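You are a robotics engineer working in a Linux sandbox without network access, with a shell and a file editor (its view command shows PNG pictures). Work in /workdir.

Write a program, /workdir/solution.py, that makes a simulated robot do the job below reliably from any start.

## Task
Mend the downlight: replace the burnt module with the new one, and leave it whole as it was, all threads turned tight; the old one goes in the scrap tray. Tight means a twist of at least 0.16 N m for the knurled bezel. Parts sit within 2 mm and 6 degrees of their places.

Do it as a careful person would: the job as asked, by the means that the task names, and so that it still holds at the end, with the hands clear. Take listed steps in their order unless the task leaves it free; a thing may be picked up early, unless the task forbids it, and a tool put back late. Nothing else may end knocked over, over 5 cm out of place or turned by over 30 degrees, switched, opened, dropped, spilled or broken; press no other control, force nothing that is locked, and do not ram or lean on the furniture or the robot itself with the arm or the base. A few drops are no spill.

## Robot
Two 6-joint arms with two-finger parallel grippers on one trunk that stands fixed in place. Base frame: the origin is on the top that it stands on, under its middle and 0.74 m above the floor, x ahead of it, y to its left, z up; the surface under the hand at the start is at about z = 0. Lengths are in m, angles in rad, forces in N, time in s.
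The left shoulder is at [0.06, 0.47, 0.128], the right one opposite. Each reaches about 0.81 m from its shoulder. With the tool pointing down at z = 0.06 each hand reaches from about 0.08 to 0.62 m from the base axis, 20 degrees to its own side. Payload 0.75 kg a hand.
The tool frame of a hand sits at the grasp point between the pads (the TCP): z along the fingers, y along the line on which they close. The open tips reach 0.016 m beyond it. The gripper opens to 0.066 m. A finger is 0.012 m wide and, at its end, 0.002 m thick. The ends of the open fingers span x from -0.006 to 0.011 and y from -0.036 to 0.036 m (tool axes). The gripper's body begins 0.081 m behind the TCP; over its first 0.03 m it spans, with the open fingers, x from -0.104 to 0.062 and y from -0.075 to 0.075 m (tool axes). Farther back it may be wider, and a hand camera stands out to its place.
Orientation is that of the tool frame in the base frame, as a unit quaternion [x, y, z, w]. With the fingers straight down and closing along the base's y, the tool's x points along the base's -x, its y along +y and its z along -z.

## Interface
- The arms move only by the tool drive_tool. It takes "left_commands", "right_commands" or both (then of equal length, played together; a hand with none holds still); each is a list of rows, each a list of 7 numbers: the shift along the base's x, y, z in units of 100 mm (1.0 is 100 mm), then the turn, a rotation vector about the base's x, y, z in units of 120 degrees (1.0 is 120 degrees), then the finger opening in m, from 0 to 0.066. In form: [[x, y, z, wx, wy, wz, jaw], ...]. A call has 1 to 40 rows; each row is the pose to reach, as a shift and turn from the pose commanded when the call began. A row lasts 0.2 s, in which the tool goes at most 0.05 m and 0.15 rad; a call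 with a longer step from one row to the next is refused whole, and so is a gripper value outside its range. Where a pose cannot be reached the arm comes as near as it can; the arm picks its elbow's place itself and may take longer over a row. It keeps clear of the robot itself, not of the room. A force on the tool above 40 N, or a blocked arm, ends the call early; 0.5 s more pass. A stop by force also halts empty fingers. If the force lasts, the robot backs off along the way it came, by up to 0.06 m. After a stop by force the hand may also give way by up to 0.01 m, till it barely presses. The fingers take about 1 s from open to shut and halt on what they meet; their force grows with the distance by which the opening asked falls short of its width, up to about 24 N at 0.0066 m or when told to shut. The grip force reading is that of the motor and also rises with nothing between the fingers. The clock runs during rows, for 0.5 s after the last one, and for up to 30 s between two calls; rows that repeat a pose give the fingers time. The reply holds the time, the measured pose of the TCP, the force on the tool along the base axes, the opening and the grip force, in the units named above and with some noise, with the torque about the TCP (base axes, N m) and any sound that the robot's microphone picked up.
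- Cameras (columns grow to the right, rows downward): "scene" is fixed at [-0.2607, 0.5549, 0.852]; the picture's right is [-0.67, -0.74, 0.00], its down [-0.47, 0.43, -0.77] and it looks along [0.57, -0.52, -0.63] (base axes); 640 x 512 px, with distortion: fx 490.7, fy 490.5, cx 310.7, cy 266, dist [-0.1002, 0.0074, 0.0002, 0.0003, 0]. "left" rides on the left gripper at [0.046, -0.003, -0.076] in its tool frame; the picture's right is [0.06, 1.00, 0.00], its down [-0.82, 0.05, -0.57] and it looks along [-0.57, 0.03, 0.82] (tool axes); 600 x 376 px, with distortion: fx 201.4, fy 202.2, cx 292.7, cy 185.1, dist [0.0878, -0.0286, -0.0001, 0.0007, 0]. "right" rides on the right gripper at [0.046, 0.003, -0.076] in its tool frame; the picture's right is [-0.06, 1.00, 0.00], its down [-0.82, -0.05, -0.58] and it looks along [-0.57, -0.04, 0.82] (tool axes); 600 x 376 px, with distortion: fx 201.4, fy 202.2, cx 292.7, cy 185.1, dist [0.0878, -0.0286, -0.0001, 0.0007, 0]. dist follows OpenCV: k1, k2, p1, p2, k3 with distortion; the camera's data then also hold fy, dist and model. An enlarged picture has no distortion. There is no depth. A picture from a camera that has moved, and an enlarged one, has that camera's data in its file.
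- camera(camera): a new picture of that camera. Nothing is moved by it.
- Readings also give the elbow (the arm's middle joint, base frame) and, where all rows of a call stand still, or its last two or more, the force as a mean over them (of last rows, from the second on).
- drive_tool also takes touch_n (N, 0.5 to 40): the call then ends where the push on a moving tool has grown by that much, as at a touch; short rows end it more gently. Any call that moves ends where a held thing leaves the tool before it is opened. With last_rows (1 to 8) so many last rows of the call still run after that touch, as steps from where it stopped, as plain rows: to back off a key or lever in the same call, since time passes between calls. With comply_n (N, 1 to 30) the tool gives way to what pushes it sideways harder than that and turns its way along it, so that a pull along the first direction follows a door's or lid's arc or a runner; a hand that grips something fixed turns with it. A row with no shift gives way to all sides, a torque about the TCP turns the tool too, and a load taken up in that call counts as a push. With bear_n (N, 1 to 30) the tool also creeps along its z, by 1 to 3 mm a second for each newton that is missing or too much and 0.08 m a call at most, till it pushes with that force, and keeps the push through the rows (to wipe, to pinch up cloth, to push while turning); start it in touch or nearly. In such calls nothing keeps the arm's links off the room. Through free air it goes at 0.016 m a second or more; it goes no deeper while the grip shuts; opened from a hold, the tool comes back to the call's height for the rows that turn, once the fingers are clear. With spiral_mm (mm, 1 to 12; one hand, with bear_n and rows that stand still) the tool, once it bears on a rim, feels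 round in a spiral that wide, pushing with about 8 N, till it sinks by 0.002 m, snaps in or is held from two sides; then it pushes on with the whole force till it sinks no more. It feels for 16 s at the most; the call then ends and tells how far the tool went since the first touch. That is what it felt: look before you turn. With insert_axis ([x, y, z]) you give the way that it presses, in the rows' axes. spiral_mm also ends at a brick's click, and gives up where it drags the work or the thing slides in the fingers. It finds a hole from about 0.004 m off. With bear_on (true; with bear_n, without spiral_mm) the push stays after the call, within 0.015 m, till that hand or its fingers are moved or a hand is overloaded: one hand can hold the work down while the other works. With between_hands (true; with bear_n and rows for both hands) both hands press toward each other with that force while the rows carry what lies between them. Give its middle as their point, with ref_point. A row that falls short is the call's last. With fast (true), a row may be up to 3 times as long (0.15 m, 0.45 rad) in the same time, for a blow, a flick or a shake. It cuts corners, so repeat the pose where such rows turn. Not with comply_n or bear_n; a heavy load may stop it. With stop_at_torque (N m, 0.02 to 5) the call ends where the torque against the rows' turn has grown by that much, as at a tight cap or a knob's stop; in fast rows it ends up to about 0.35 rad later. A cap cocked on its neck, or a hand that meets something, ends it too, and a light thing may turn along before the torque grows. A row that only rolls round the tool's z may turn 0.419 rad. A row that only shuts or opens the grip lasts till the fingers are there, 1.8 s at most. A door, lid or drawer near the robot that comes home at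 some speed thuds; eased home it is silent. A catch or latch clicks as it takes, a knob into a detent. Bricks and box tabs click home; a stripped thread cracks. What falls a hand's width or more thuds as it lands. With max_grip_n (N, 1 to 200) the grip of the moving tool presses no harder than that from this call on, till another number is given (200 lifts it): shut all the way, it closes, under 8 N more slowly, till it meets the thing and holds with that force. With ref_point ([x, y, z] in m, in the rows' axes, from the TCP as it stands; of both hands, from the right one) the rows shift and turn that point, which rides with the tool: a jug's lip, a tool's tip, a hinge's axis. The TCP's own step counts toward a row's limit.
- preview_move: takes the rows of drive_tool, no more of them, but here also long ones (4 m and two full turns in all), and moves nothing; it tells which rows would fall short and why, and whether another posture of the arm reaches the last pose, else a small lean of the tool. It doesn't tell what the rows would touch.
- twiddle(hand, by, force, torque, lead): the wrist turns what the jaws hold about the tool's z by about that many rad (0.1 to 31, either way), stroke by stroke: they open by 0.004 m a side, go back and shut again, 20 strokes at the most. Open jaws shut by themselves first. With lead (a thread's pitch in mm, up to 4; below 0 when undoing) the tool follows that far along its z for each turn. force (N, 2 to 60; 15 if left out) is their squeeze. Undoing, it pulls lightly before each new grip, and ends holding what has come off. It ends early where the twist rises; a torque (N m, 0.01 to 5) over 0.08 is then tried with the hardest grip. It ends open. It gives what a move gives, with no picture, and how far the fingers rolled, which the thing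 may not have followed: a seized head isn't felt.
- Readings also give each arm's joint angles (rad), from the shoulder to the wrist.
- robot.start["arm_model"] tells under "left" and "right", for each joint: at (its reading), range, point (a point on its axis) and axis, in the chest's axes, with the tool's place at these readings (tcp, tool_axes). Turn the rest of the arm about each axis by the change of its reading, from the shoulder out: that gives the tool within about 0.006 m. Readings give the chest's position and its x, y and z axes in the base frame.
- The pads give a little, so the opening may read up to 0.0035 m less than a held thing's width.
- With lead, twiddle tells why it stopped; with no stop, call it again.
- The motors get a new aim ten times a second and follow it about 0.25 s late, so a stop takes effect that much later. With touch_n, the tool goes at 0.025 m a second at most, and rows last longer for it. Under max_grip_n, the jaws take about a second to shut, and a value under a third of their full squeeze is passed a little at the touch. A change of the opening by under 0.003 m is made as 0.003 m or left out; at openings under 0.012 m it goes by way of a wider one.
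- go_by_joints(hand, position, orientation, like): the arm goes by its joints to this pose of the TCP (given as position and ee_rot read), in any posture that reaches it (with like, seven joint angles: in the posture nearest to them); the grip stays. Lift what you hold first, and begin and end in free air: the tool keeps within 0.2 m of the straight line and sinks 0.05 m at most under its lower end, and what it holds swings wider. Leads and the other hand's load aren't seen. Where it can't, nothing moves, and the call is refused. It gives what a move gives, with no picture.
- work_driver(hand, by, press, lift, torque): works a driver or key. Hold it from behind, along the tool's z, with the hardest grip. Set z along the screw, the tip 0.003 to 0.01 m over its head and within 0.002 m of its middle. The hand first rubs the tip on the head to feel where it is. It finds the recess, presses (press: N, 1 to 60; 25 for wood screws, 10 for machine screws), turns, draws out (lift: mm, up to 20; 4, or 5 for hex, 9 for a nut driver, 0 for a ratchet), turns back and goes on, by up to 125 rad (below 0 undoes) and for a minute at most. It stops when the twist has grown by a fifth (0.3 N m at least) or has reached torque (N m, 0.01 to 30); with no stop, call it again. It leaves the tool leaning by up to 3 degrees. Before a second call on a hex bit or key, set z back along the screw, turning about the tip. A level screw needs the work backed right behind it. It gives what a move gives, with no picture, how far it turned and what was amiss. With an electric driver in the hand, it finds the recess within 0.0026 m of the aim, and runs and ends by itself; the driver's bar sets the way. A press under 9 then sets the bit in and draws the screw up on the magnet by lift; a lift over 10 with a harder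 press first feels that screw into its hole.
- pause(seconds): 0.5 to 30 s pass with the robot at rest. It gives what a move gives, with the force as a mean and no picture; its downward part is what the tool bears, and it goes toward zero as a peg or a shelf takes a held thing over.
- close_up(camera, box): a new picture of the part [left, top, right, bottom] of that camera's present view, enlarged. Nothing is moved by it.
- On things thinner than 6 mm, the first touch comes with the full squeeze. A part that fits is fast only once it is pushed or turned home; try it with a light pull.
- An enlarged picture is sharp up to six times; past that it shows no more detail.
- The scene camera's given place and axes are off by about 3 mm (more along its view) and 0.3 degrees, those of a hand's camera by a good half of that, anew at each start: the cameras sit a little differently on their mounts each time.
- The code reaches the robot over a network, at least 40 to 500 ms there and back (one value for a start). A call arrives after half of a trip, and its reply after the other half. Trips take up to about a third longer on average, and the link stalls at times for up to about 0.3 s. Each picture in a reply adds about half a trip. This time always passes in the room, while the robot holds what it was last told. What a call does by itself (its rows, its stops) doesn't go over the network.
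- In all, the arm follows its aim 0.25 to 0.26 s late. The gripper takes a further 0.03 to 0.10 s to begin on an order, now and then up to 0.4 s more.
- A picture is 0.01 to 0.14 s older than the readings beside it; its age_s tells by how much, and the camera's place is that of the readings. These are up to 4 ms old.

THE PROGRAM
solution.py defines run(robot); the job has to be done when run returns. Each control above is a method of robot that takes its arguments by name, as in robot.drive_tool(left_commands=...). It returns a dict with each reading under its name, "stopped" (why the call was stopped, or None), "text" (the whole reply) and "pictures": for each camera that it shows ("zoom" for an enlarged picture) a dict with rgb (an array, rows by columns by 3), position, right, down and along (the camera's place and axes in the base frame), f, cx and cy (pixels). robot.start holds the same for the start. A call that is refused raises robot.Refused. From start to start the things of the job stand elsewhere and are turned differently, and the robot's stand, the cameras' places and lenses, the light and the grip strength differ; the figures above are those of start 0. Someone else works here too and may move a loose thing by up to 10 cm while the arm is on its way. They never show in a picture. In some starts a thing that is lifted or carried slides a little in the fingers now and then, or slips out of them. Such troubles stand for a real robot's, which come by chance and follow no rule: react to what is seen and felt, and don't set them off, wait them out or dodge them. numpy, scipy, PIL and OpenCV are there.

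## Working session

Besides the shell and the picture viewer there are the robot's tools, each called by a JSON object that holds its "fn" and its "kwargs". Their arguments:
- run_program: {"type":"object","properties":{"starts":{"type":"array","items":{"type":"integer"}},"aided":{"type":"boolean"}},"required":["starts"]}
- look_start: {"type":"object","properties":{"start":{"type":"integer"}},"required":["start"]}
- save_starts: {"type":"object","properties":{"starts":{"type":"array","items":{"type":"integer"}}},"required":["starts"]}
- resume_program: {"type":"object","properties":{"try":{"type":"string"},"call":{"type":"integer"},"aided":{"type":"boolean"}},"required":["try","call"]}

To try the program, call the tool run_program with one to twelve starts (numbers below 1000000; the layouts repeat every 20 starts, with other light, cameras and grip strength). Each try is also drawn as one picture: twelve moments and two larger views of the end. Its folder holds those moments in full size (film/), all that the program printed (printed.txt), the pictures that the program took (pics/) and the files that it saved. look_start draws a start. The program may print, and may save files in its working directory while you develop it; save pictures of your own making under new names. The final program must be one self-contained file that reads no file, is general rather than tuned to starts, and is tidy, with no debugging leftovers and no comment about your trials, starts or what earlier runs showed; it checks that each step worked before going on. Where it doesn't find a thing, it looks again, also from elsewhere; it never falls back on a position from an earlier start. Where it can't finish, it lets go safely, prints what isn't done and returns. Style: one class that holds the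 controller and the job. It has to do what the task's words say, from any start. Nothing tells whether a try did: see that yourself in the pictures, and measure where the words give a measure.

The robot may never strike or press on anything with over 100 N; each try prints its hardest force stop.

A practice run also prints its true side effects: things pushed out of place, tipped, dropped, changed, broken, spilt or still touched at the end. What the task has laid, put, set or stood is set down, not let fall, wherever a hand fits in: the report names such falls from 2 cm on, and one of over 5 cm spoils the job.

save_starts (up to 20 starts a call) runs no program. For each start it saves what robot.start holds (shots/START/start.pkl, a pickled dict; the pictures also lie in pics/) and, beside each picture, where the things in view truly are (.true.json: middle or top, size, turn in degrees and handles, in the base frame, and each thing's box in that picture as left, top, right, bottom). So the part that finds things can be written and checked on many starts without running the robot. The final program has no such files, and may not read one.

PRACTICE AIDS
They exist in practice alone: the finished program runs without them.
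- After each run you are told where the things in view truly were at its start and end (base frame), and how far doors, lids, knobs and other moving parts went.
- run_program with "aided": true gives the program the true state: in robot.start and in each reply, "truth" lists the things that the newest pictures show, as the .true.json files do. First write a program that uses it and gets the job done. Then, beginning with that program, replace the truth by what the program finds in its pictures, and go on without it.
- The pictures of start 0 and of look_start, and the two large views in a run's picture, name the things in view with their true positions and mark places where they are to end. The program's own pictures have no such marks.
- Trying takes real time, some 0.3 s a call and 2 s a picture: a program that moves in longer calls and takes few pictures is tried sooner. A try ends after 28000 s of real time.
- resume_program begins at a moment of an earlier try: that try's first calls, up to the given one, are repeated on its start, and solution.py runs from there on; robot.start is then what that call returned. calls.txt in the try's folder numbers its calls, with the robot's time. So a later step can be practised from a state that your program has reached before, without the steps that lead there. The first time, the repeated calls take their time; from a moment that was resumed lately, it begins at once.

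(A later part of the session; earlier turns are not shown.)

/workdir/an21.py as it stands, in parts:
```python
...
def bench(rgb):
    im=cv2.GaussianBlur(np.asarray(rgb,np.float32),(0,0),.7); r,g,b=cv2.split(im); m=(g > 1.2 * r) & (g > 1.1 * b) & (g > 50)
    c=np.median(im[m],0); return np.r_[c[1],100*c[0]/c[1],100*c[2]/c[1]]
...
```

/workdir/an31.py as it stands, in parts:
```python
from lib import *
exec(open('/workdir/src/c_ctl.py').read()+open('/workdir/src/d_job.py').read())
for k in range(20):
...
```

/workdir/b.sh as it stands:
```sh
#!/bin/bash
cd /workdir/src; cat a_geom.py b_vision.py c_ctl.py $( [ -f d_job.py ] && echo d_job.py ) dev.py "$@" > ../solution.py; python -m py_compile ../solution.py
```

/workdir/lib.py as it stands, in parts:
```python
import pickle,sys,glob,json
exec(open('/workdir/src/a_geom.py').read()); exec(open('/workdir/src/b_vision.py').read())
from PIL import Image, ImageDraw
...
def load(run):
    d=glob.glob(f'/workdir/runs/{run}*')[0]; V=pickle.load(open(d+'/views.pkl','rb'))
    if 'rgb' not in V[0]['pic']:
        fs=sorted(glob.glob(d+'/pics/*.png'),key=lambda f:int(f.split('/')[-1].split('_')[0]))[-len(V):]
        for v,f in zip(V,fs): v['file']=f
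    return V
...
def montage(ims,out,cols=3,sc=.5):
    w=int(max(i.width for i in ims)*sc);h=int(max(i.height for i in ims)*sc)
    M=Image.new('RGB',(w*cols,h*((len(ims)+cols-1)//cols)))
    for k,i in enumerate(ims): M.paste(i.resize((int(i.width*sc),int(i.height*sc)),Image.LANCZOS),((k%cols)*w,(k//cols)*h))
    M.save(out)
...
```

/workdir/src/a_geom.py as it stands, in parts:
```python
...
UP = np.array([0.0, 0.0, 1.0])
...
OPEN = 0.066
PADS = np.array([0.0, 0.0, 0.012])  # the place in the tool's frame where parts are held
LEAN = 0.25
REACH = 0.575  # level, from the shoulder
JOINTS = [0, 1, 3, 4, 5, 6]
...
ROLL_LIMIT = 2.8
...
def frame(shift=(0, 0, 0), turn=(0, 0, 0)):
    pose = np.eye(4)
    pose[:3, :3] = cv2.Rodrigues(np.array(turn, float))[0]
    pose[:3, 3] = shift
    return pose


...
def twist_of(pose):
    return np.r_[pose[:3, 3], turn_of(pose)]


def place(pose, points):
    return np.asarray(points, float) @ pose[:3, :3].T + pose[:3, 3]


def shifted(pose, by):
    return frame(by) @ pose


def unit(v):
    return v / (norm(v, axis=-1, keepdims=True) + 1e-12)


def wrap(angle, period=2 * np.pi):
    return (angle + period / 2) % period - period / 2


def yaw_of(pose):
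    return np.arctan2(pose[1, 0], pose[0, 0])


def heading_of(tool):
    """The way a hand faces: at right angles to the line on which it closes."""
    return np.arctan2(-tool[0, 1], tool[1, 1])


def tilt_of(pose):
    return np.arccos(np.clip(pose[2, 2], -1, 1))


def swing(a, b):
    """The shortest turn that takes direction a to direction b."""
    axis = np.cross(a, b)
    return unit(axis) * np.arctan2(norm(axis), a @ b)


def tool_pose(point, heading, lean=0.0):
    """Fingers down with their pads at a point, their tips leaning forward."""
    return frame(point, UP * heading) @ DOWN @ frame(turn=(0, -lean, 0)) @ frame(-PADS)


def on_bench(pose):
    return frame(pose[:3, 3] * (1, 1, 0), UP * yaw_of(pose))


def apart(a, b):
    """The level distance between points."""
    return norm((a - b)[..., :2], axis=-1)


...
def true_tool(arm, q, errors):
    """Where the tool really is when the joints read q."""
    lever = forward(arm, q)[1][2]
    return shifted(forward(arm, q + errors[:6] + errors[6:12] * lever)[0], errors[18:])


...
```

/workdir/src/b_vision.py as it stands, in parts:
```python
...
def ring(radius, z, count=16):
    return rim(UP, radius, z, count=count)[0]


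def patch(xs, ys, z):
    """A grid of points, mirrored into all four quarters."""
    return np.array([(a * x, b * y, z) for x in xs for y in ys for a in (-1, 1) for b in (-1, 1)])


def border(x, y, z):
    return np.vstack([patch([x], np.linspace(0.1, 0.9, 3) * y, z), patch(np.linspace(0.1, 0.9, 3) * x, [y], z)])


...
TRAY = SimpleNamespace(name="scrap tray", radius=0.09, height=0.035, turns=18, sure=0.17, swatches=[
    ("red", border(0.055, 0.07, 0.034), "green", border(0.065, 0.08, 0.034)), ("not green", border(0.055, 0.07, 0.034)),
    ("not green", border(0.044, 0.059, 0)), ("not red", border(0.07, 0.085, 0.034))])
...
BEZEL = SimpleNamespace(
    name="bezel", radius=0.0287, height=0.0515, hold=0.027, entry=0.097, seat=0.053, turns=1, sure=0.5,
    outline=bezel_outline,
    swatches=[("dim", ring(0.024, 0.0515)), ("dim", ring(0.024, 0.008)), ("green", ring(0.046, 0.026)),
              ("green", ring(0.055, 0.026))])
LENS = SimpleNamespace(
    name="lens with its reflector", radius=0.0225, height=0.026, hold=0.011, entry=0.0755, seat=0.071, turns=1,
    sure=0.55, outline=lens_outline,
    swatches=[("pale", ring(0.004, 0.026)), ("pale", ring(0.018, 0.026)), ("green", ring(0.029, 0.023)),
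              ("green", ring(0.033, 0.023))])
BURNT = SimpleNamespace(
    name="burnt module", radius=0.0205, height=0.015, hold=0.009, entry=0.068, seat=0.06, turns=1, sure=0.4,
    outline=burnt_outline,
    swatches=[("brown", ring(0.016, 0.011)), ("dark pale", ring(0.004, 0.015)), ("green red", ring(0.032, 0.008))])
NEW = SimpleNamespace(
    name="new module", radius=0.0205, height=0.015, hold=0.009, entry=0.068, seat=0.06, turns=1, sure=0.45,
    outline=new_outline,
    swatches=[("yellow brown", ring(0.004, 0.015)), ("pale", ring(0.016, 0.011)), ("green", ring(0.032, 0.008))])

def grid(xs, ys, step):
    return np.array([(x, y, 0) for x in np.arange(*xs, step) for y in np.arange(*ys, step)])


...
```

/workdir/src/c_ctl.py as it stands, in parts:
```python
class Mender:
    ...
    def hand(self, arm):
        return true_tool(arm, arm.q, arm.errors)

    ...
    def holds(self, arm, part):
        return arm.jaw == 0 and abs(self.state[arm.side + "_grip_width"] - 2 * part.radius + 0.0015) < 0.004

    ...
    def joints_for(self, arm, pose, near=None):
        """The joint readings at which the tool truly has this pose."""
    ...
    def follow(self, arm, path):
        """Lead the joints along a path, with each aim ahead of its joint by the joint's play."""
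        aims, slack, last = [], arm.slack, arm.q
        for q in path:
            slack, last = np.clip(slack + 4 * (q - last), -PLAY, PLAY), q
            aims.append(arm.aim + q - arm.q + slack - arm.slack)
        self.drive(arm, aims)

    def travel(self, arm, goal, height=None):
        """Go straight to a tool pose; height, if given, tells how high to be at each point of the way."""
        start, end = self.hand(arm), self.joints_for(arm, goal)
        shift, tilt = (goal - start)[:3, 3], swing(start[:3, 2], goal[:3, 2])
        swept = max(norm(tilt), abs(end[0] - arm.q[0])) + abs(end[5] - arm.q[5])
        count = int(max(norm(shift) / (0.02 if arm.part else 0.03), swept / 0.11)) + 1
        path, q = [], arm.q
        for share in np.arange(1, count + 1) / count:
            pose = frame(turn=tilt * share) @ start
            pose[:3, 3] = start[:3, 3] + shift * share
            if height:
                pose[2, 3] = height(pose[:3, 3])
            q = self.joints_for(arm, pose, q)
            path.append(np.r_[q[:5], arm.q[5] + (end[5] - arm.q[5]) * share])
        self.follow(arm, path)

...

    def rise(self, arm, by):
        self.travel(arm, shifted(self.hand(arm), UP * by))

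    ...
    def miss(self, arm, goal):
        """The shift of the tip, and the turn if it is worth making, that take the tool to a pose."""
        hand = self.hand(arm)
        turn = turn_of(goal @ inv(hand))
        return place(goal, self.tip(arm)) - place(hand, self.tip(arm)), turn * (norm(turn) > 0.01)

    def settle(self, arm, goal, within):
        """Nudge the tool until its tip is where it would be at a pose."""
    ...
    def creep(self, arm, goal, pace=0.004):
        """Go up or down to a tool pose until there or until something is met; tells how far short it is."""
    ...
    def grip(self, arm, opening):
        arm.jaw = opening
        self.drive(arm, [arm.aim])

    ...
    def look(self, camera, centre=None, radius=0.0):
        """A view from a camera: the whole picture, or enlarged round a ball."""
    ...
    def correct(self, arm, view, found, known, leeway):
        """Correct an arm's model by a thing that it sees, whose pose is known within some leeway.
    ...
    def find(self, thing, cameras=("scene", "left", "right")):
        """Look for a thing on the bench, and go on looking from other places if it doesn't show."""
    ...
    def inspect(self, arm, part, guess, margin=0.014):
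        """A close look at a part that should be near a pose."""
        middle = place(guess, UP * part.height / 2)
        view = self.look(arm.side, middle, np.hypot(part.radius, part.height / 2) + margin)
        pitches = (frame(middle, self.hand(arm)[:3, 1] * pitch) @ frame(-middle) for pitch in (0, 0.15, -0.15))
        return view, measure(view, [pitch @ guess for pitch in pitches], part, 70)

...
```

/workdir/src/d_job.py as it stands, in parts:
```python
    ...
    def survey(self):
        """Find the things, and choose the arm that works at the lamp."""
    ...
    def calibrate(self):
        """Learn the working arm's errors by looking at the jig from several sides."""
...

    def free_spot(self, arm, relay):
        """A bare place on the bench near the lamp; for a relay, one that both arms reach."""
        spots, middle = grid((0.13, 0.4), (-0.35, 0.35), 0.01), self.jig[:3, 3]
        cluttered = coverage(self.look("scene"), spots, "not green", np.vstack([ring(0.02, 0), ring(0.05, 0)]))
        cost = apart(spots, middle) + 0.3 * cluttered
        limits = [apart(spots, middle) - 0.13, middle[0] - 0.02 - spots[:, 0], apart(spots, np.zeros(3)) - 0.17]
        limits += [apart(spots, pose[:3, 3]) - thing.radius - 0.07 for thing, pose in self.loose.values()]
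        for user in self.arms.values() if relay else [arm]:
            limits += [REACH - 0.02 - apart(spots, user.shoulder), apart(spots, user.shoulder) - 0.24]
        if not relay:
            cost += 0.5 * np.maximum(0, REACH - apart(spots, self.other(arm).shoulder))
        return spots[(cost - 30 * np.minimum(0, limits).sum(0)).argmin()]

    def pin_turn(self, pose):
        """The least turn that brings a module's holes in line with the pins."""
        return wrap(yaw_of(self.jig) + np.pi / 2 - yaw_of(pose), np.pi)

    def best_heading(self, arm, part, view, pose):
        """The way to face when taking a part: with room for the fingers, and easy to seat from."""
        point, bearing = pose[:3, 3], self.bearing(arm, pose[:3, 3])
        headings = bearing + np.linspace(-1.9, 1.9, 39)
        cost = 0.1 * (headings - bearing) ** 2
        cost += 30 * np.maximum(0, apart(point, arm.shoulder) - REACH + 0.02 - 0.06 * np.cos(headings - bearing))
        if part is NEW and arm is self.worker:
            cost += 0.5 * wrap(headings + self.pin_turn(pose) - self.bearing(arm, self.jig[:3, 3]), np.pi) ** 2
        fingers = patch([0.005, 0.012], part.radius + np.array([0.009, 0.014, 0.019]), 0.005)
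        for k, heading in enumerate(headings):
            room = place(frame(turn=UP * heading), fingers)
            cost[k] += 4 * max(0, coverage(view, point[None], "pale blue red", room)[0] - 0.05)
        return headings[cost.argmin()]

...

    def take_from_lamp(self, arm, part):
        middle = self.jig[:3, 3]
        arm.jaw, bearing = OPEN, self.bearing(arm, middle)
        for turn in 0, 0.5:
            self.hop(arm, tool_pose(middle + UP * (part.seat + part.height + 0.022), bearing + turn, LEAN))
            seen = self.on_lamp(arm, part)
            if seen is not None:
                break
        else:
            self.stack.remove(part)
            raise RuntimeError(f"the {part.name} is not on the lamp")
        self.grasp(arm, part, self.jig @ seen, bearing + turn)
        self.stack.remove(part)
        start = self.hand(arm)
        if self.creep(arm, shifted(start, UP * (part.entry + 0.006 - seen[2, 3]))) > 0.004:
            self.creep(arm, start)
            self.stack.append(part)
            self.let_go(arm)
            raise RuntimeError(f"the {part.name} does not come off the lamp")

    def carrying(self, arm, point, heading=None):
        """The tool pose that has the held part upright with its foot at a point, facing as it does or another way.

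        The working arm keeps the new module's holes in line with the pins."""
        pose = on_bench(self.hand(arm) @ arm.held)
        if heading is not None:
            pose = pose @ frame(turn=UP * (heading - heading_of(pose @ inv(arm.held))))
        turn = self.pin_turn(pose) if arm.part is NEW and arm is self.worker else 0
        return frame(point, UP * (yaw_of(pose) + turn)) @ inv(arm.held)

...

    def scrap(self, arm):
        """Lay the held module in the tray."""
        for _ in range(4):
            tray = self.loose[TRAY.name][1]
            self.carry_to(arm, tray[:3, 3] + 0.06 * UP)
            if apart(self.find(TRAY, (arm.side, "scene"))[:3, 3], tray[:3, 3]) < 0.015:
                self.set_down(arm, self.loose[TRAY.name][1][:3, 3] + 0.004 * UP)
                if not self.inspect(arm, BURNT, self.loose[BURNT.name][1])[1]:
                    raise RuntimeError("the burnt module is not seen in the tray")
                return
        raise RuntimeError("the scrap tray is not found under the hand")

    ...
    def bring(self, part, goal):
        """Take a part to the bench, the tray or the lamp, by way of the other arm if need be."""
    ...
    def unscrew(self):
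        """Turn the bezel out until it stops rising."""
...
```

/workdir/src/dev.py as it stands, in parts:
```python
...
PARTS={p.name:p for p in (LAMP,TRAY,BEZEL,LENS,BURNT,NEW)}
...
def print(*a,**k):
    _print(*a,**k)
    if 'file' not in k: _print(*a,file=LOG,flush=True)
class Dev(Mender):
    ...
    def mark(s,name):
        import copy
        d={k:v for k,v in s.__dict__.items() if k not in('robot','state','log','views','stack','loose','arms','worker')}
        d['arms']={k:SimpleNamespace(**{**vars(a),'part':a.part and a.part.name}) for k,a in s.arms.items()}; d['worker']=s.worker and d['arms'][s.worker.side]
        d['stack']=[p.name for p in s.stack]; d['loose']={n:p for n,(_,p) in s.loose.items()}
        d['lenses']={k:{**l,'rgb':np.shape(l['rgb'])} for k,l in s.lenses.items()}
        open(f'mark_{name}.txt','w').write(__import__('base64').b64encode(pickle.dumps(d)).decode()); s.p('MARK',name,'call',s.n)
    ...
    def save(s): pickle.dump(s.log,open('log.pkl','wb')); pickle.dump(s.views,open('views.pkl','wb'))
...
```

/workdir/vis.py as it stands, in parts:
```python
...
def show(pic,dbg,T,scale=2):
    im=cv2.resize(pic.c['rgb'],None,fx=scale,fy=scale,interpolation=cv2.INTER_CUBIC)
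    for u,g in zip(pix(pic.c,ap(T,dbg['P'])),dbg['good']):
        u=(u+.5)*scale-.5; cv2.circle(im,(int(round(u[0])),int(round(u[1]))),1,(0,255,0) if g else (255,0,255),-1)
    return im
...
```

```bash
cd /workdir; cp -r src src_old4; python - <<'E'
import re
p='src/a_geom.py'; s=open(p).read()
s=s.replace("LEAN = 0.25\n","LEAN = 0.25  # of the fingers, as a rule\nLEANS = -0.72, 0.98  # beyond these the gripper's body meets the bench\n")
s=s.replace('''def on_bench(pose):
    return frame(pose[:3, 3] * (1, 1, 0), UP * yaw_of(pose))


''','''def lean_of(up):
    """How far a tool leans forward, given the direction in its frame that points up."""
    return np.arctan2(-up[0], -up[2])


def on_bench(pose):
    return frame(pose[:3, 3] * (1, 1, 0), UP * yaw_of(pose))


''')
open(p,'w').write(s)
E
cat >> src/b_vision.py <<'E'


# ---------------------------------------------------------------- room

def middle_of(part, pose):
    return place(pose, UP * part.height / 2)


def rise_of(part, pose):
    """Half the height that a part takes up in a pose."""
    return part.radius * np.sin(tilt_of(pose)) + part.height / 2 * abs(pose[2, 2])


def stood(part, pose, point):
    """A pose shifted so that the part stands on a point."""
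    return shifted(pose, point + UP * rise_of(part, pose) - middle_of(part, pose))


def posts_of(thing, pose):
    """Upright cylinders (x, y, top, radius) that fill the room that a thing takes up."""
    if thing is TRAY:
        return [(*point, 0.012) for point in place(pose, border(0.053, 0.068, thing.height))]
    radius = thing.radius + 0.01 * np.sin(tilt_of(pose))
    return [(*middle_of(thing, pose) + UP * rise_of(thing, pose), radius)]


def hull(jaw):
    """Points on the outside of a gripper, in its tool frame."""
    fingers = [patch([0.008 + 0.1 * back], [jaw / 2 + 0.003 + 0.2 * back], 0.016 - back)
               for back in np.arange(0, 0.08, 0.015)]
    return np.vstack([*fingers, patch(np.linspace(0.012, 0.083, 4), [0.015, 0.045, 0.075], -0.081) - (0.021, 0, 0)])


def lift(points, posts, margin, slope):
    """How far some points would have to rise to be over the bench and over posts with sloping sides."""
    gaps = np.maximum(0, apart(points[:, None, :2], posts[:, :2]) - posts[:, 3] - margin)
    return (np.maximum(0, (posts[:, 2] - slope * gaps).max(1)) - points[:, 2]).max()


def laying(part, axis):
    """How best to put down a part whose axis in the tool's frame is given.

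    Gives a cost, which grows with the quarter turns still needed to right it, and the direction to point up."""
    options = []
    for quarters in 0, 1, -1, 2:
        up = place(frame(turn=(0, quarters * np.pi / 2, 0)), axis)
        if LEANS[0] < lean_of(up) < LEANS[1]:
            options.append(((lean_of(up) - LEAN) ** 2 + 3 * abs(quarters) * (part is not BURNT), up))
    return min(options, key=lambda option: option[0])
E
python - <<'E'
p='/workdir/src/b_vision.py'; s=open(p).read()
s=s.replace('''

def grid(xs''','''
for _p,_w in ((BEZEL,.026),(LENS,.013),(BURNT,.0055),(NEW,.0055)): _p.waist=_w
PAIR=LENS
REFLECTOR=SimpleNamespace(name='reflector',radius=.0225,height=.018,hold=.011,waist=.009,entry=.0755,seat=.071)
GLASS=SimpleNamespace(name='lens',radius=.0225,height=.013,hold=.011,waist=.009,entry=.089,seat=.084)


def grid(xs''',1)
open(p,'w').write(s)

p='/workdir/src/c_ctl.py'; s=open(p).read()
a=s.index('    def travel('); b=s.index('    def rise(')
s=s[:a]+'''    def travel(self, arm, goal, raised=None):
        """Go straight to a tool pose; raised, if given, lifts each pose of the way."""
        start, end = self.hand(arm), self.joints_for(arm, goal)
        shift, tilt = (goal - start)[:3, 3], swing(start[:3, 2], goal[:3, 2])
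        swept = max(norm(tilt), abs(end[0] - arm.q[0])) + abs(end[5] - arm.q[5])
        count = int(max(norm(shift) / (0.02 if arm.part else 0.03), swept / 0.11)) + 1
        path, q = [], arm.q
        for share in np.arange(1, count + 1) / count:
            pose = frame(turn=tilt * share) @ start
            pose[:3, 3] = start[:3, 3] + shift * share
            q = self.joints_for(arm, pose, q)
            path.append(np.r_[q[:5], arm.q[5] + (end[5] - arm.q[5]) * share])
        if raised:
            path = [self.joints_for(arm, raised(true_tool(arm, q, arm.errors)), q) for q in path]
        self.follow(arm, path)

    def obstacles(self, but=None):
        """The posts of the jig, the lamp and each thing that is known to lie on the bench."""
        top = self.stack[-1].seat + self.stack[-1].height if self.stack else NEW.entry
        shapes = ([UP * top], 0.03), (patch([0.011], [0.039], 0.031), 0.015), (patch([0.02], [0.015, 0.045], 0.009), 0.028)
        posts = [(*point, radius) for points, radius in shapes for point in place(self.jig, points)]
        return np.array(posts + [post for thing, pose in self.loose.values() if thing is not but
                                 for post in posts_of(thing, pose)])

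    def hop(self, arm, goal):
        """Go to a tool pose, rising over whatever stands in the way."""
        start, posts, points = self.hand(arm), self.obstacles(), hull(OPEN)
        if arm.part:
            rims = [ring(arm.part.radius, z) for z in (0, arm.part.height)]
            points = np.vstack([hull(2 * arm.part.radius), place(arm.held, np.vstack(rims))])

        def raised(pose):
            slopes = [end[2, 3] - apart(pose[:3, 3], end[:3, 3]) - pose[2, 3] for end in (start, goal)]
            least = (0.02 if arm.part else 0.06) - place(pose, points)[:, 2].min()
            return shifted(pose, UP * max(lift(place(pose, points), posts, 0.015, 1) + 0.015, least, *slopes))

        if apart(start[:3, 3], goal[:3, 3]) > 0.015 or start[:3, 2] @ goal[:3, 2] < 0.95:
            if raised(start)[2, 3] > start[2, 3] + 0.003:
                self.travel(arm, raised(start))
            self.travel(arm, goal, raised)
            if raised(goal)[2, 3] < goal[2, 3] + 0.003:
                return
        self.travel(arm, goal)

'''+s[b:]
open(p,'w').write(s)

p='/workdir/src/d_job.py'; s=open(p).read()
a=s.index('    def best_heading('); b=s.index('    def take_from_lamp(')
s=s[:a]+'''    def reaches(self, arm, pose):
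        """Whether an arm gets to a tool pose with its elbow and its wrist well bent."""
        q = self.joints_for(arm, pose)
        return q[2] > 0.4 and q[4] > 0.4 and abs(q[3]) < 1.9 and abs(q[5]) < ROLL_LIMIT

    def best_grasp(self, arm, part, pose):
        """The tool pose for taking a part: with room for the hand, and easy to seat it or to right it from."""
        point = place(pose, UP * (part.hold if tilt_of(pose) < 1 else part.waist))
        point[2] = max(point[2], 0.009)
        bearing, posts, points = self.bearing(arm, point), self.obstacles(but=part), hull(arm.jaw)
        options = []
        for heading in bearing + np.linspace(-2.6, 2.6, 53):
            for lean in LEANS[0] + 0.02, -0.3, 0, LEAN, 0.6, LEANS[1] - 0.01:
                tool = tool_pose((0, 0, 0), heading, lean)
                square = swing(tool[:3, 1], unit(tool[:3, 1] - pose[:3, 2] * (pose[:3, 2] @ tool[:3, 1])))
                if norm(square) < 0.35:
                    tool = frame(point, square) @ tool
                    cost = laying(part, pose[:3, 2] @ tool[:3, :3])[0] + 3 * norm(square) ** 2
                    cost += 0.1 * (heading - bearing) ** 2 + 0.5 * (lean - LEAN) ** 2
                    cost += 1000 * max(0, lift(place(tool, points), posts, 0.003, 3))
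                    cost += 100 * max(0, 0.075 - apart(place(tool, points), 0).min())
                    if part is NEW and arm is self.worker:
                        cost += 0.5 * wrap(heading + self.pin_turn(pose) - self.bearing(arm, self.jig[:3, 3]), np.pi) ** 2
                    options.append((cost, tool))
        for _, tool in sorted(options, key=lambda option: option[0]):
            if self.reaches(arm, tool):
                return tool
        raise RuntimeError(f"the {part.name} is out of reach")

    def approach(self, arm, part):
        """Hover over a part on the bench, following it if it has been moved; gives its pose and the tool's for it."""
        pose = self.loose[part.name][1]
        goal = self.best_grasp(arm, part, pose)
        for attempt in range(6):
            self.hop(arm, goal @ frame(-0.06 * UP))
            view, found = self.inspect(arm, part, pose, 0.022)
            pose = found and self.correct(arm, view, found, on_bench(found.pose), (1, 1, 4e-4, 4e-3, 4e-3, 1))
            if pose is None:
                del self.loose[part.name]
                pose = self.find(part, (arm.side, "scene"))
                goal = self.best_grasp(arm, part, pose)
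                continue
            pose = on_bench(pose)
            self.loose[part.name] = part, pose
            before, goal = goal, self.best_grasp(arm, part, pose)
            change = twist_of(inv(before) @ goal)
            if norm(change[:3]) < 0.012 and norm(change[3:]) < 0.35 or attempt > 2:
                return pose, goal
        raise RuntimeError(f"the {part.name} cannot be made out from close by")

    def grasp(self, arm, part, pose, goal):
        """Come down round a part and shut the fingers on it."""
        top = middle_of(part, pose)[2] + rise_of(part, pose)
        self.travel(arm, shifted(goal, UP * (top + 0.012 - place(goal, PADS)[2])))
        if self.creep(arm, goal, 0.007) > 0.003:
            raise RuntimeError(f"the fingers meet something on their way to the {part.name}")
        self.settle(arm, goal, 0.001)
        self.grip(arm, 0)
        if not self.holds(arm, part):
            raise RuntimeError(f"the fingers missed the {part.name}")
        arm.part, arm.held = part, inv(self.hand(arm)) @ pose

    def take_from_bench(self, arm, part):
        arm.jaw = min(OPEN, 2 * part.radius + 0.017)
        self.grasp(arm, part, *self.approach(arm, part))
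        del self.loose[part.name]
        self.check_hold(arm)
        self.rise(arm, 0.02)

'''+s[b:]
s=s.replace("self.grasp(arm, part, self.jig @ seen, bearing + turn)","self.grasp(arm, part, self.jig @ seen, tool_pose(place(self.jig @ seen, UP * part.hold), bearing + turn, LEAN))")
a=s.index('    def carrying('); b=s.index('    def scrap(')
s=s[:a]+'''    def handy(self, arm):
        """Whether the part in a hand is held so that it can go to its place."""
        return laying(arm.part, arm.held[:3, 2])[0] < 0.12

    def carrying(self, arm, point, heading=None):
        """The tool pose that has the held part standing on a point, facing as it does or another way.

        Over the lamp, the new module's holes are in line with the pins."""
        up = laying(arm.part, arm.held[:3, 2])[1]
        tool = tool_pose(point, heading_of(self.hand(arm)) if heading is None else heading, lean_of(up))
        pose = frame(turn=swing(tool[:3, :3] @ up, UP)) @ tool @ arm.held
        if arm.part is NEW and apart(point, self.jig[:3, 3]) < 0.01:
            pose = frame(turn=UP * self.pin_turn(pose)) @ pose
        return stood(arm.part, pose, point) @ inv(arm.held)

    def facing(self, arm, point):
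        """The way to face at a point: along the arm, or across it where the hand has to lean far."""
        bearing = self.bearing(arm, point)
        return bearing + (0 if self.handy(arm) else np.copysign(np.pi / 2, wrap(heading_of(self.hand(arm)) - bearing)))

    def carry_to(self, arm, point):
        """Carry the held part to a point, and right it there if it has turned in the fingers."""
        for _ in range(3):
            self.hop(arm, self.carrying(arm, point, self.facing(arm, point)))
            self.check_hold(arm)
            if norm(self.miss(arm, self.carrying(arm, point))[1]) < 0.04:
                return
            self.rise(arm, 0.008)

    def let_go(self, arm):
        """Open the fingers and rise clear of what they held."""
        part, arm.part = arm.part, None
        if arm.jaw == 0:
            self.grip(arm, min(OPEN, 2 * part.radius + 0.014) if part else OPEN)
        self.creep(arm, shifted(self.hand(arm), UP * ((part or BEZEL).radius + 0.002)), 0.008)
        self.rise(arm, 0.018)

    def set_down(self, arm, point):
        """Lower the held part on to a level surface and let it go."""
        self.carry_to(arm, point + 0.014 * UP)
        if self.creep(arm, self.carrying(arm, point - UP * (0 if arm is self.worker and self.handy(arm) else 0.004))) > 0.012:
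            raise RuntimeError(f"something is in the way of the {arm.part.name}")
        self.loose[arm.part.name] = arm.part, self.hand(arm) @ arm.held
        self.let_go(arm)

'''+s[b:]
s=s.replace('''    def free_spot(self, arm, relay):''','''    def free_spot(self, arm, relay):''')
s=s.replace('''        limits = [apart(spots, middle) - 0.13, middle[0] - 0.02 - spots[:, 0], apart(spots, np.zeros(3)) - 0.17]
        limits += [apart(spots, pose[:3, 3]) - thing.radius - 0.07 for thing, pose in self.loose.values()]
''','''        room = 0.07 if self.handy(arm) else 0.14
        limits = [apart(spots, middle) - 0.06 - room, middle[0] - 0.02 - spots[:, 0], apart(spots, 0) - 0.1 - room]
        limits += [apart(spots, pose[:3, 3]) - thing.radius - room for thing, pose in self.loose.values()]
''').replace("grid((0.13, 0.4), (-0.35, 0.35), 0.01)","grid((0.13, 0.45), (-0.45, 0.45), 0.01)")
open(p,'w').write(s)
E
cat > src/x8.py <<'E'
PARTS.update({p.name:p for p in (REFLECTOR,GLASS)})
class Ex(Dev):
    blind=False
    def check_hold(s,arm):
        if not s.blind: return super().check_hold(arm)
        s.shot(arm,arm.part,s.hand(arm)@arm.held,.007,'held')
    def shot(s,arm,part,pose,margin,kind):
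        s.look(arm.side,middle_of(part,pose),np.hypot(part.radius,part.height/2)+margin); s.views[-1].update(part=part.name,guess=pose,kind=kind,truth=s.state.get('truth'))
    def tour(s,arm,part):
        pose=s.loose[part.name][1]; m=middle_of(part,pose); b=s.bearing(arm,m); arm.jaw=OPEN
        for h,l,z in ((0,.25,.07),(1.57,0,.07),(-1.57,.25,.07),(0,-.3,.2)):
            s.travel(arm,tool_pose(m+UP*z,b+h,l)); s.shot(arm,part,pose,.022 if z<.1 else .04,'bench')
        s.look('scene',m,.06); s.views[-1].update(part=part.name,guess=pose,kind='scene',truth=s.state.get('truth'))
        s.p('TRUTH',[t for t in s.state.get('truth',[]) if 'centre' in t and norm(np.array(t['centre'])-m)<.08],m)
    def quarter(s,arm,part,spot):
        global laying
        pose=s.loose[part.name][1]; arm.jaw=min(OPEN,2*part.radius+.017)
        t=min((t for t in s.state['truth'] if 'centre' in t),key=lambda t:norm(np.array(t['centre'])-middle_of(part,pose)))
        m=middle_of(part,pose); c=place(pose,UP*part.waist); c[2]=max(c[2],.009)
        b=s.bearing(arm,spot); goal=tool_pose(c,b+1.57,-.7)
        s.hop(arm,goal@frame(-.06*UP)); s.shot(arm,part,pose,.022,'lean')
        s.grasp(arm,part,pose,goal); del s.loose[part.name]; s.check_hold(arm); s.rise(arm,.02)
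        new=stood(part,tool_pose(c,b+1.57,-.7+np.pi/2)@arm.held,spot); tool=new@inv(arm.held)
        s.hop(arm,shifted(tool,UP*.014)); s.check_hold(arm); s.creep(arm,shifted(tool,-.004*UP)); s.loose[part.name]=part,s.hand(arm)@arm.held; s.let_go(arm)
    def off(s,arm,part):
        m=s.jig[:3,3]; b=s.bearing(arm,m); arm.jaw=OPEN; pose=s.jig@frame(UP*part.seat)
        s.hop(arm,tool_pose(m+UP*(part.seat+part.height+.022),b,LEAN)); s.shot(arm,part,pose,.007,'lamp')
        s.grasp(arm,part,pose,tool_pose(place(pose,UP*part.hold),b,LEAN)); s.creep(arm,shifted(s.hand(arm),UP*.012)); s.stack.remove(part); s.check_hold(arm)
def run(robot):
    s=Ex(robot)
    try:
        s.survey(); s.calibrate(); s.unscrew(); s.mark('a'); s.bring(BEZEL,'bench'); s.mark('b')
        arm=s.worker; s.stack=[BURNT,REFLECTOR,GLASS]; s.blind=True
        for part in GLASS,REFLECTOR,BURNT,NEW,BEZEL:
            try:
                if part in s.stack: s.off(arm,part)
                else:
                    s.blind=False; s.take_from_bench(arm,part); s.blind=True
                s.handy=lambda arm:False; spot=s.free_spot(arm,False); del s.handy
                s.set_down(arm,spot); s.tour(arm,part)
                for k in range(3):
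                    s.quarter(arm,part,spot); s.tour(arm,part)
                s.quarter(arm,part,spot); s.tour(arm,part)
                pose=s.loose[part.name][1]; arm.jaw=OPEN; goal=s.best_grasp(arm,part,pose); s.hop(arm,goal@frame(-.06*UP)); s.grasp(arm,part,pose,goal); del s.loose[part.name]; s.rise(arm,.02)
                s.set_down(arm,np.array([.36,.0,0])+{'lens':0,'reflector':1,'burnt module':2,'new module':3,'bezel':4}[part.name]*np.array([-.055,.0,0]))
            except RuntimeError as e:
                print(part.name,e); s.let_go(arm); s.blind=True
            s.mark(part.name[:4])
    finally: s.save()
E
./b.sh x8.py; echo ok
```

```text
ok
```

{"fn": "run_program", "kwargs": {"starts": [0], "aided": true}}

```text
start 0: the program ran to its end; ended at 1571 s after 1093 calls; force stops 0; side effects: none; picture: runs/029_start0/film.png
truly, at the start (base frame, m): new module middle [0.236, -0.304, 0.008], turned 68.0 degrees; frosted lens middle [0.367, -0.15, 0.091], turned -90.0 degrees; knurled bezel middle [0.367, -0.15, 0.074], turned -90.0 degrees; scrap tray top [0.357, 0.135, 0.004], turned -87.0 degrees; leaflet middle [0.551, -0.249, 0.133], turned -87.0 degrees; screw holder middle [0.267, 0.71, 0.008], turned -90.0 degrees; scrap tray middle [0.357, 0.135, 0.018], turned -87.0 degrees
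truly, at the end (base frame, m): new module middle [0.195, 0.005, 0.008], turned 108.0 degrees; round reflector middle [0.306, 0.003, 0.009], turned -73.0 degrees; frosted lens middle [0.362, 0.005, 0.007], turned -77.0 degrees; knurled bezel middle [0.141, 0.006, 0.026], turned 138.0 degrees; burnt module middle [0.251, 0.007, 0.008], turned -77.0 degrees; scrap tray top [0.357, 0.135, 0.004], turned -87.0 degrees; scrap tray middle [0.357, 0.135, 0.018], turned -87.0 degrees; screw holder middle [0.267, 0.71, 0.008], turned -90.0 degrees
```

```bash
cd /workdir; cat runs/029_start0/printed.txt; grep TRUTH runs/029_start0/log.txt | sed "s/'box.*//; s/'size[^]]*]//" | cut -c1-220; cat > an40.py <<'E'
from lib import *
V=load('029'); name=sys.argv[1]; kinds=sys.argv[2].split(',')
ims=[]
for v in V:
    if v.get('part')==name and v.get('kind') in kinds:
        im=Image.open(v['file']).convert('RGB'); w,h=im.size; s=min(w,h); im=im.crop(((w-s)//2,(h-s)//2,(w+s)//2,(h+s)//2)).resize((376,376)); ImageDraw.Draw(im).text((3,3),f"{v['n']} {v['kind']}",fill=(255,0,255)); ims.append(im)
montage(ims[:int(sys.argv[5])],'mine/show.png',int(sys.argv[3]),float(sys.argv[4]))
E
python an40.py lens bench,scene 5 0.8 20
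```

```text
144   189 TRUTH [{'name': 'frosted lens', 'centre': [0.341, -0.437, 0.007], , 'yaw': -130.0, 'tilt': 0, 'foot_top_z': [0.0, 0.013]}] [ 0.34 -0.44  0.01]
177   242 TRUTH [{'name': 'frosted lens', 'centre': [0.342, -0.435, 0.022], , 'yaw': -174.0, 'tilt': 90, 'foot_top_z': [-0.01, 0.054]}] [ 0.34 -0.44  0.02]
210   295 TRUTH [{'name': 'frosted lens', 'centre': [0.346, -0.437, 0.007], , 'yaw': 142.0, 'tilt': 180, 'foot_top_z': [0.0, 0.013]}] [ 0.34 -0.44  0.01]
244   349 TRUTH [{'name': 'frosted lens', 'centre': [0.341, -0.431, 0.022], , 'yaw': -174.0, 'tilt': 90, 'foot_top_z': [-0.01, 0.054]}] [ 0.34 -0.44  0.02]
281   405 TRUTH [{'name': 'frosted lens', 'centre': [0.344, -0.438, 0.007], , 'yaw': -129.0, 'tilt': 0, 'foot_top_z': [0.0, 0.013]}] [ 0.34 -0.44  0.01]
340   474 TRUTH [{'name': 'round reflector', 'centre': [0.341, -0.437, 0.009], , 'yaw': -131.0, 'tilt': 0, 'foot_top_z': [0.0, 0.018]}] [ 0.34 -0.44  0.01]
373   527 TRUTH [{'name': 'round reflector', 'centre': [0.341, -0.437, 0.023], , 'yaw': -174.0, 'tilt': 90, 'foot_top_z': [-0.009, 0.054]}] [ 0.34 -0.44  0.02]
408   582 TRUTH [{'name': 'round reflector', 'centre': [0.343, -0.438, 0.009], , 'yaw': 141.0, 'tilt': 180, 'foot_top_z': [0.0, 0.018]}] [ 0.34 -0.44  0.01]
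441   635 TRUTH [{'name': 'round reflector', 'centre': [0.343, -0.438, 0.023], , 'yaw': -175.0, 'tilt': 90, 'foot_top_z': [-0.009, 0.054]}] [ 0.34 -0.44  0.02]
479   692 TRUTH [{'name': 'round reflector', 'centre': [0.343, -0.438, 0.009], , 'yaw': -129.0, 'tilt': 0, 'foot_top_z': [0.0, 0.018]}] [ 0.34 -0.44  0.01]
536   760 TRUTH [{'name': 'burnt module', 'centre': [0.341, -0.436, 0.008], , 'yaw': -130.0, 'tilt': 0, 'foot_top_z': [0.0, 0.015]}] [ 0.34 -0.44  0.01]
569   813 TRUTH [{'name': 'burnt module', 'centre': [0.345, -0.436, 0.021], , 'yaw': -173.0, 'tilt': 90, 'foot_top_z': [-0.008, 0.05]}] [ 0.34 -0.44  0.02]
604   868 TRUTH [{'name': 'burnt module', 'centre': [0.345, -0.438, 0.008], , 'yaw': 142.0, 'tilt': 180, 'foot_top_z': [0.0, 0.015]}] [ 0.34 -0.44  0.01]
637   920 TRUTH [{'name': 'burnt module', 'centre': [0.342, -0.436, 0.021], , 'yaw': -174.0, 'tilt': 90, 'foot_top_z': [-0.008, 0.049]}] [ 0.34 -0.44  0.02]
671   974 TRUTH [{'name': 'burnt module', 'centre': [0.345, -0.438, 0.008], , 'yaw': -134.0, 'tilt': 0, 'foot_top_z': [0.0, 0.015]}] [ 0.34 -0.44  0.01]
725  1044 TRUTH [{'name': 'new module', 'centre': [0.341, -0.357, 0.008], , 'yaw': 65.0, 'tilt': 0, 'foot_top_z': [0.0, 0.015]}] [ 0.34 -0.36  0.01]
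758  1097 TRUTH [{'name': 'new module', 'centre': [0.343, -0.356, 0.021], , 'yaw': 22.0, 'tilt': 90, 'foot_top_z': [-0.008, 0.049]}] [ 0.34 -0.36  0.02]
794  1152 TRUTH [{'name': 'new module', 'centre': [0.344, -0.358, 0.008], , 'yaw': -16.0, 'tilt': 180, 'foot_top_z': [0.0, 0.015]}] [ 0.34 -0.36  0.01]
827  1205 TRUTH [{'name': 'new module', 'centre': [0.343, -0.358, 0.021], , 'yaw': 21.0, 'tilt': 90, 'foot_top_z': [-0.008, 0.049]}] [ 0.34 -0.36  0.02]
862  1259 TRUTH [{'name': 'new module', 'centre': [0.344, -0.356, 0.008], , 'yaw': 55.0, 'tilt': 0, 'foot_top_z': [0.0, 0.015]}] [ 0.34 -0.36  0.01]
917  1322 TRUTH [{'name': 'knurled bezel', 'centre': [0.17, -0.188, 0.026], , 'yaw': 132.0, 'tilt': 0, 'foot_top_z': [0.0, 0.052]}] [ 0.17 -0.19  0.03]
955  1378 TRUTH [{'name': 'knurled bezel', 'centre': [0.171, -0.183, 0.028], , 'yaw': 69.0, 'tilt': 89, 'foot_top_z': [-0.012, 0.068]}] [ 0.17 -0.19  0.03]
993  1434 TRUTH [{'name': 'knurled bezel', 'centre': [0.175, -0.187, 0.026], , 'yaw': 10.0, 'tilt': 180, 'foot_top_z': [0.0, 0.052]}] [ 0.17 -0.19  0.02]
1029  1489 TRUTH [{'name': 'knurled bezel', 'centre': [0.172, -0.189, 0.029], , 'yaw': 70.0, 'tilt': 90, 'foot_top_z': [-0.011, 0.068]}] [ 0.17 -0.19  0.03]
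1065  1544 TRUTH [{'name': 'knurled bezel', 'centre': [0.169, -0.185, 0.026], , 'yaw': 126.0, 'tilt': 0, 'foot_top_z': [0.0, 0.052]}] [ 0.17 -0.19  0.03]
```

View /workdir/mine/show.png

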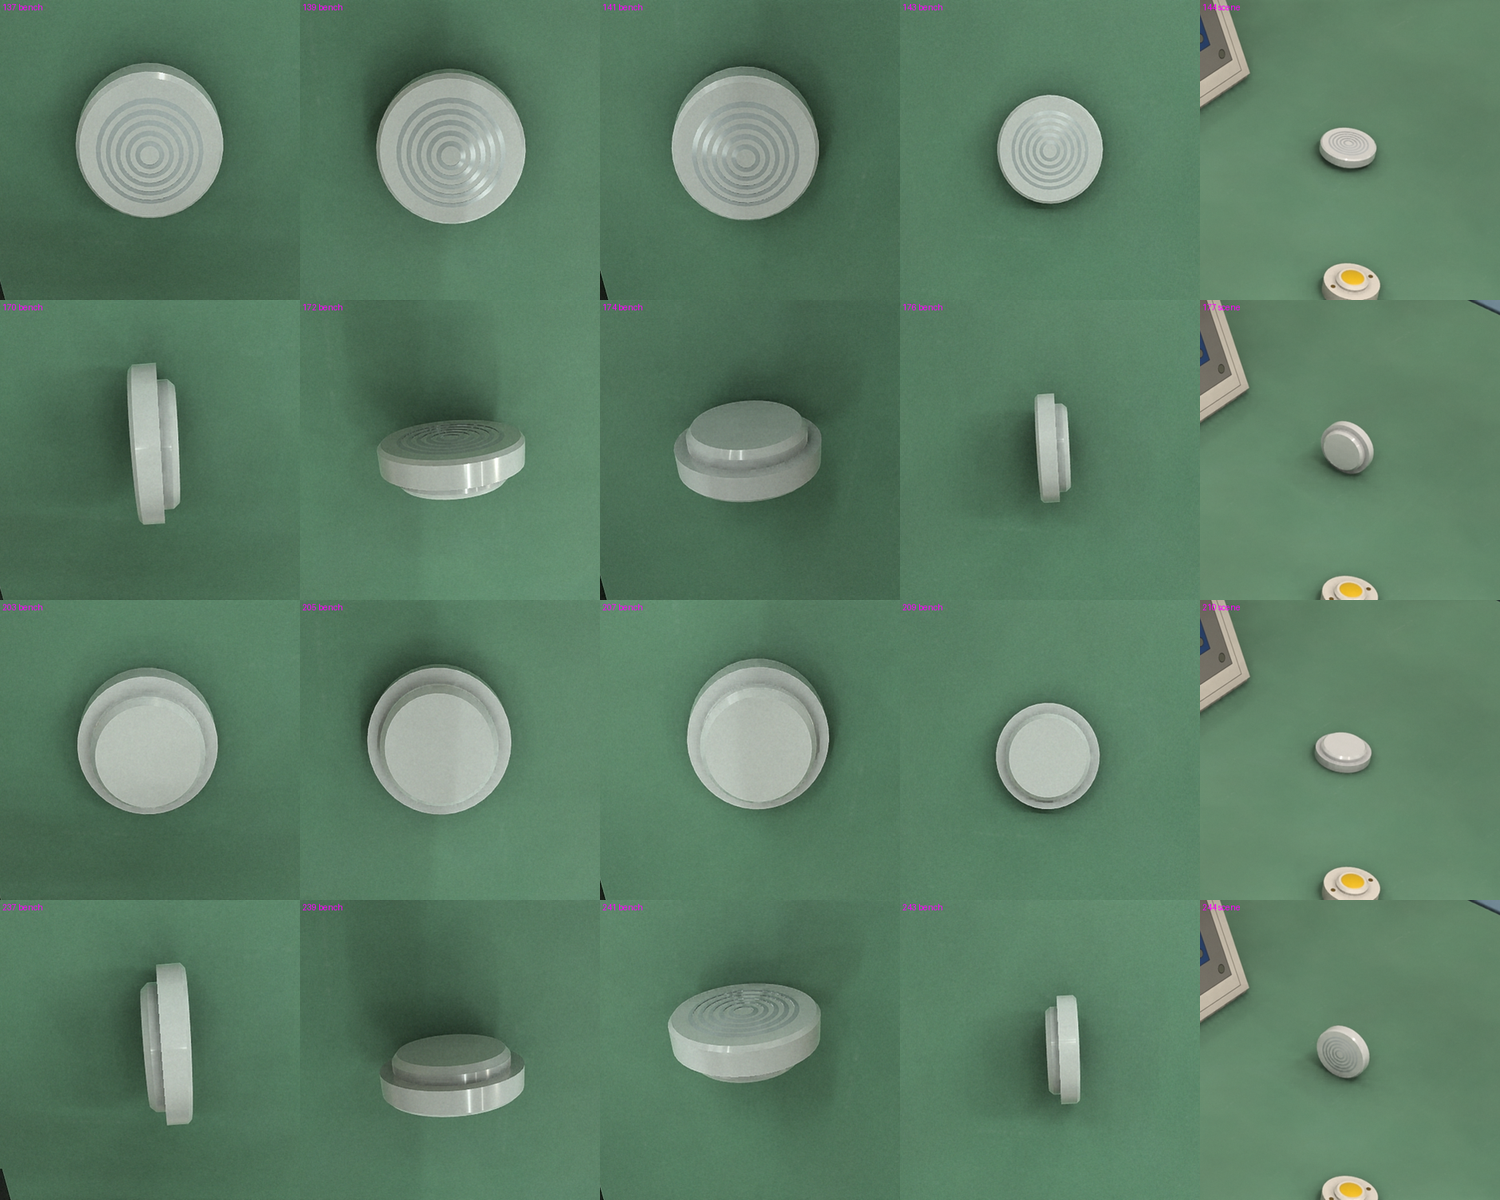

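```bash
cd /workdir; python an40.py reflector bench,scene 5 0.8 20; cp mine/show.png mine/s1.png; python an40.py bezel bench,scene 5 0.8 20; cp mine/show.png mine/s2.png; python an40.py "burnt module" bench,scene 5 0.6 15; cp mine/show.png mine/s3.png; python an40.py "new module" bench,scene 5 0.6 15; python -c "
from lib import *
montage([Image.open('mine/s3.png'),Image.open('mine/show.png')],'mine/s3.png',1,1)"
```

```text
(no output)
```

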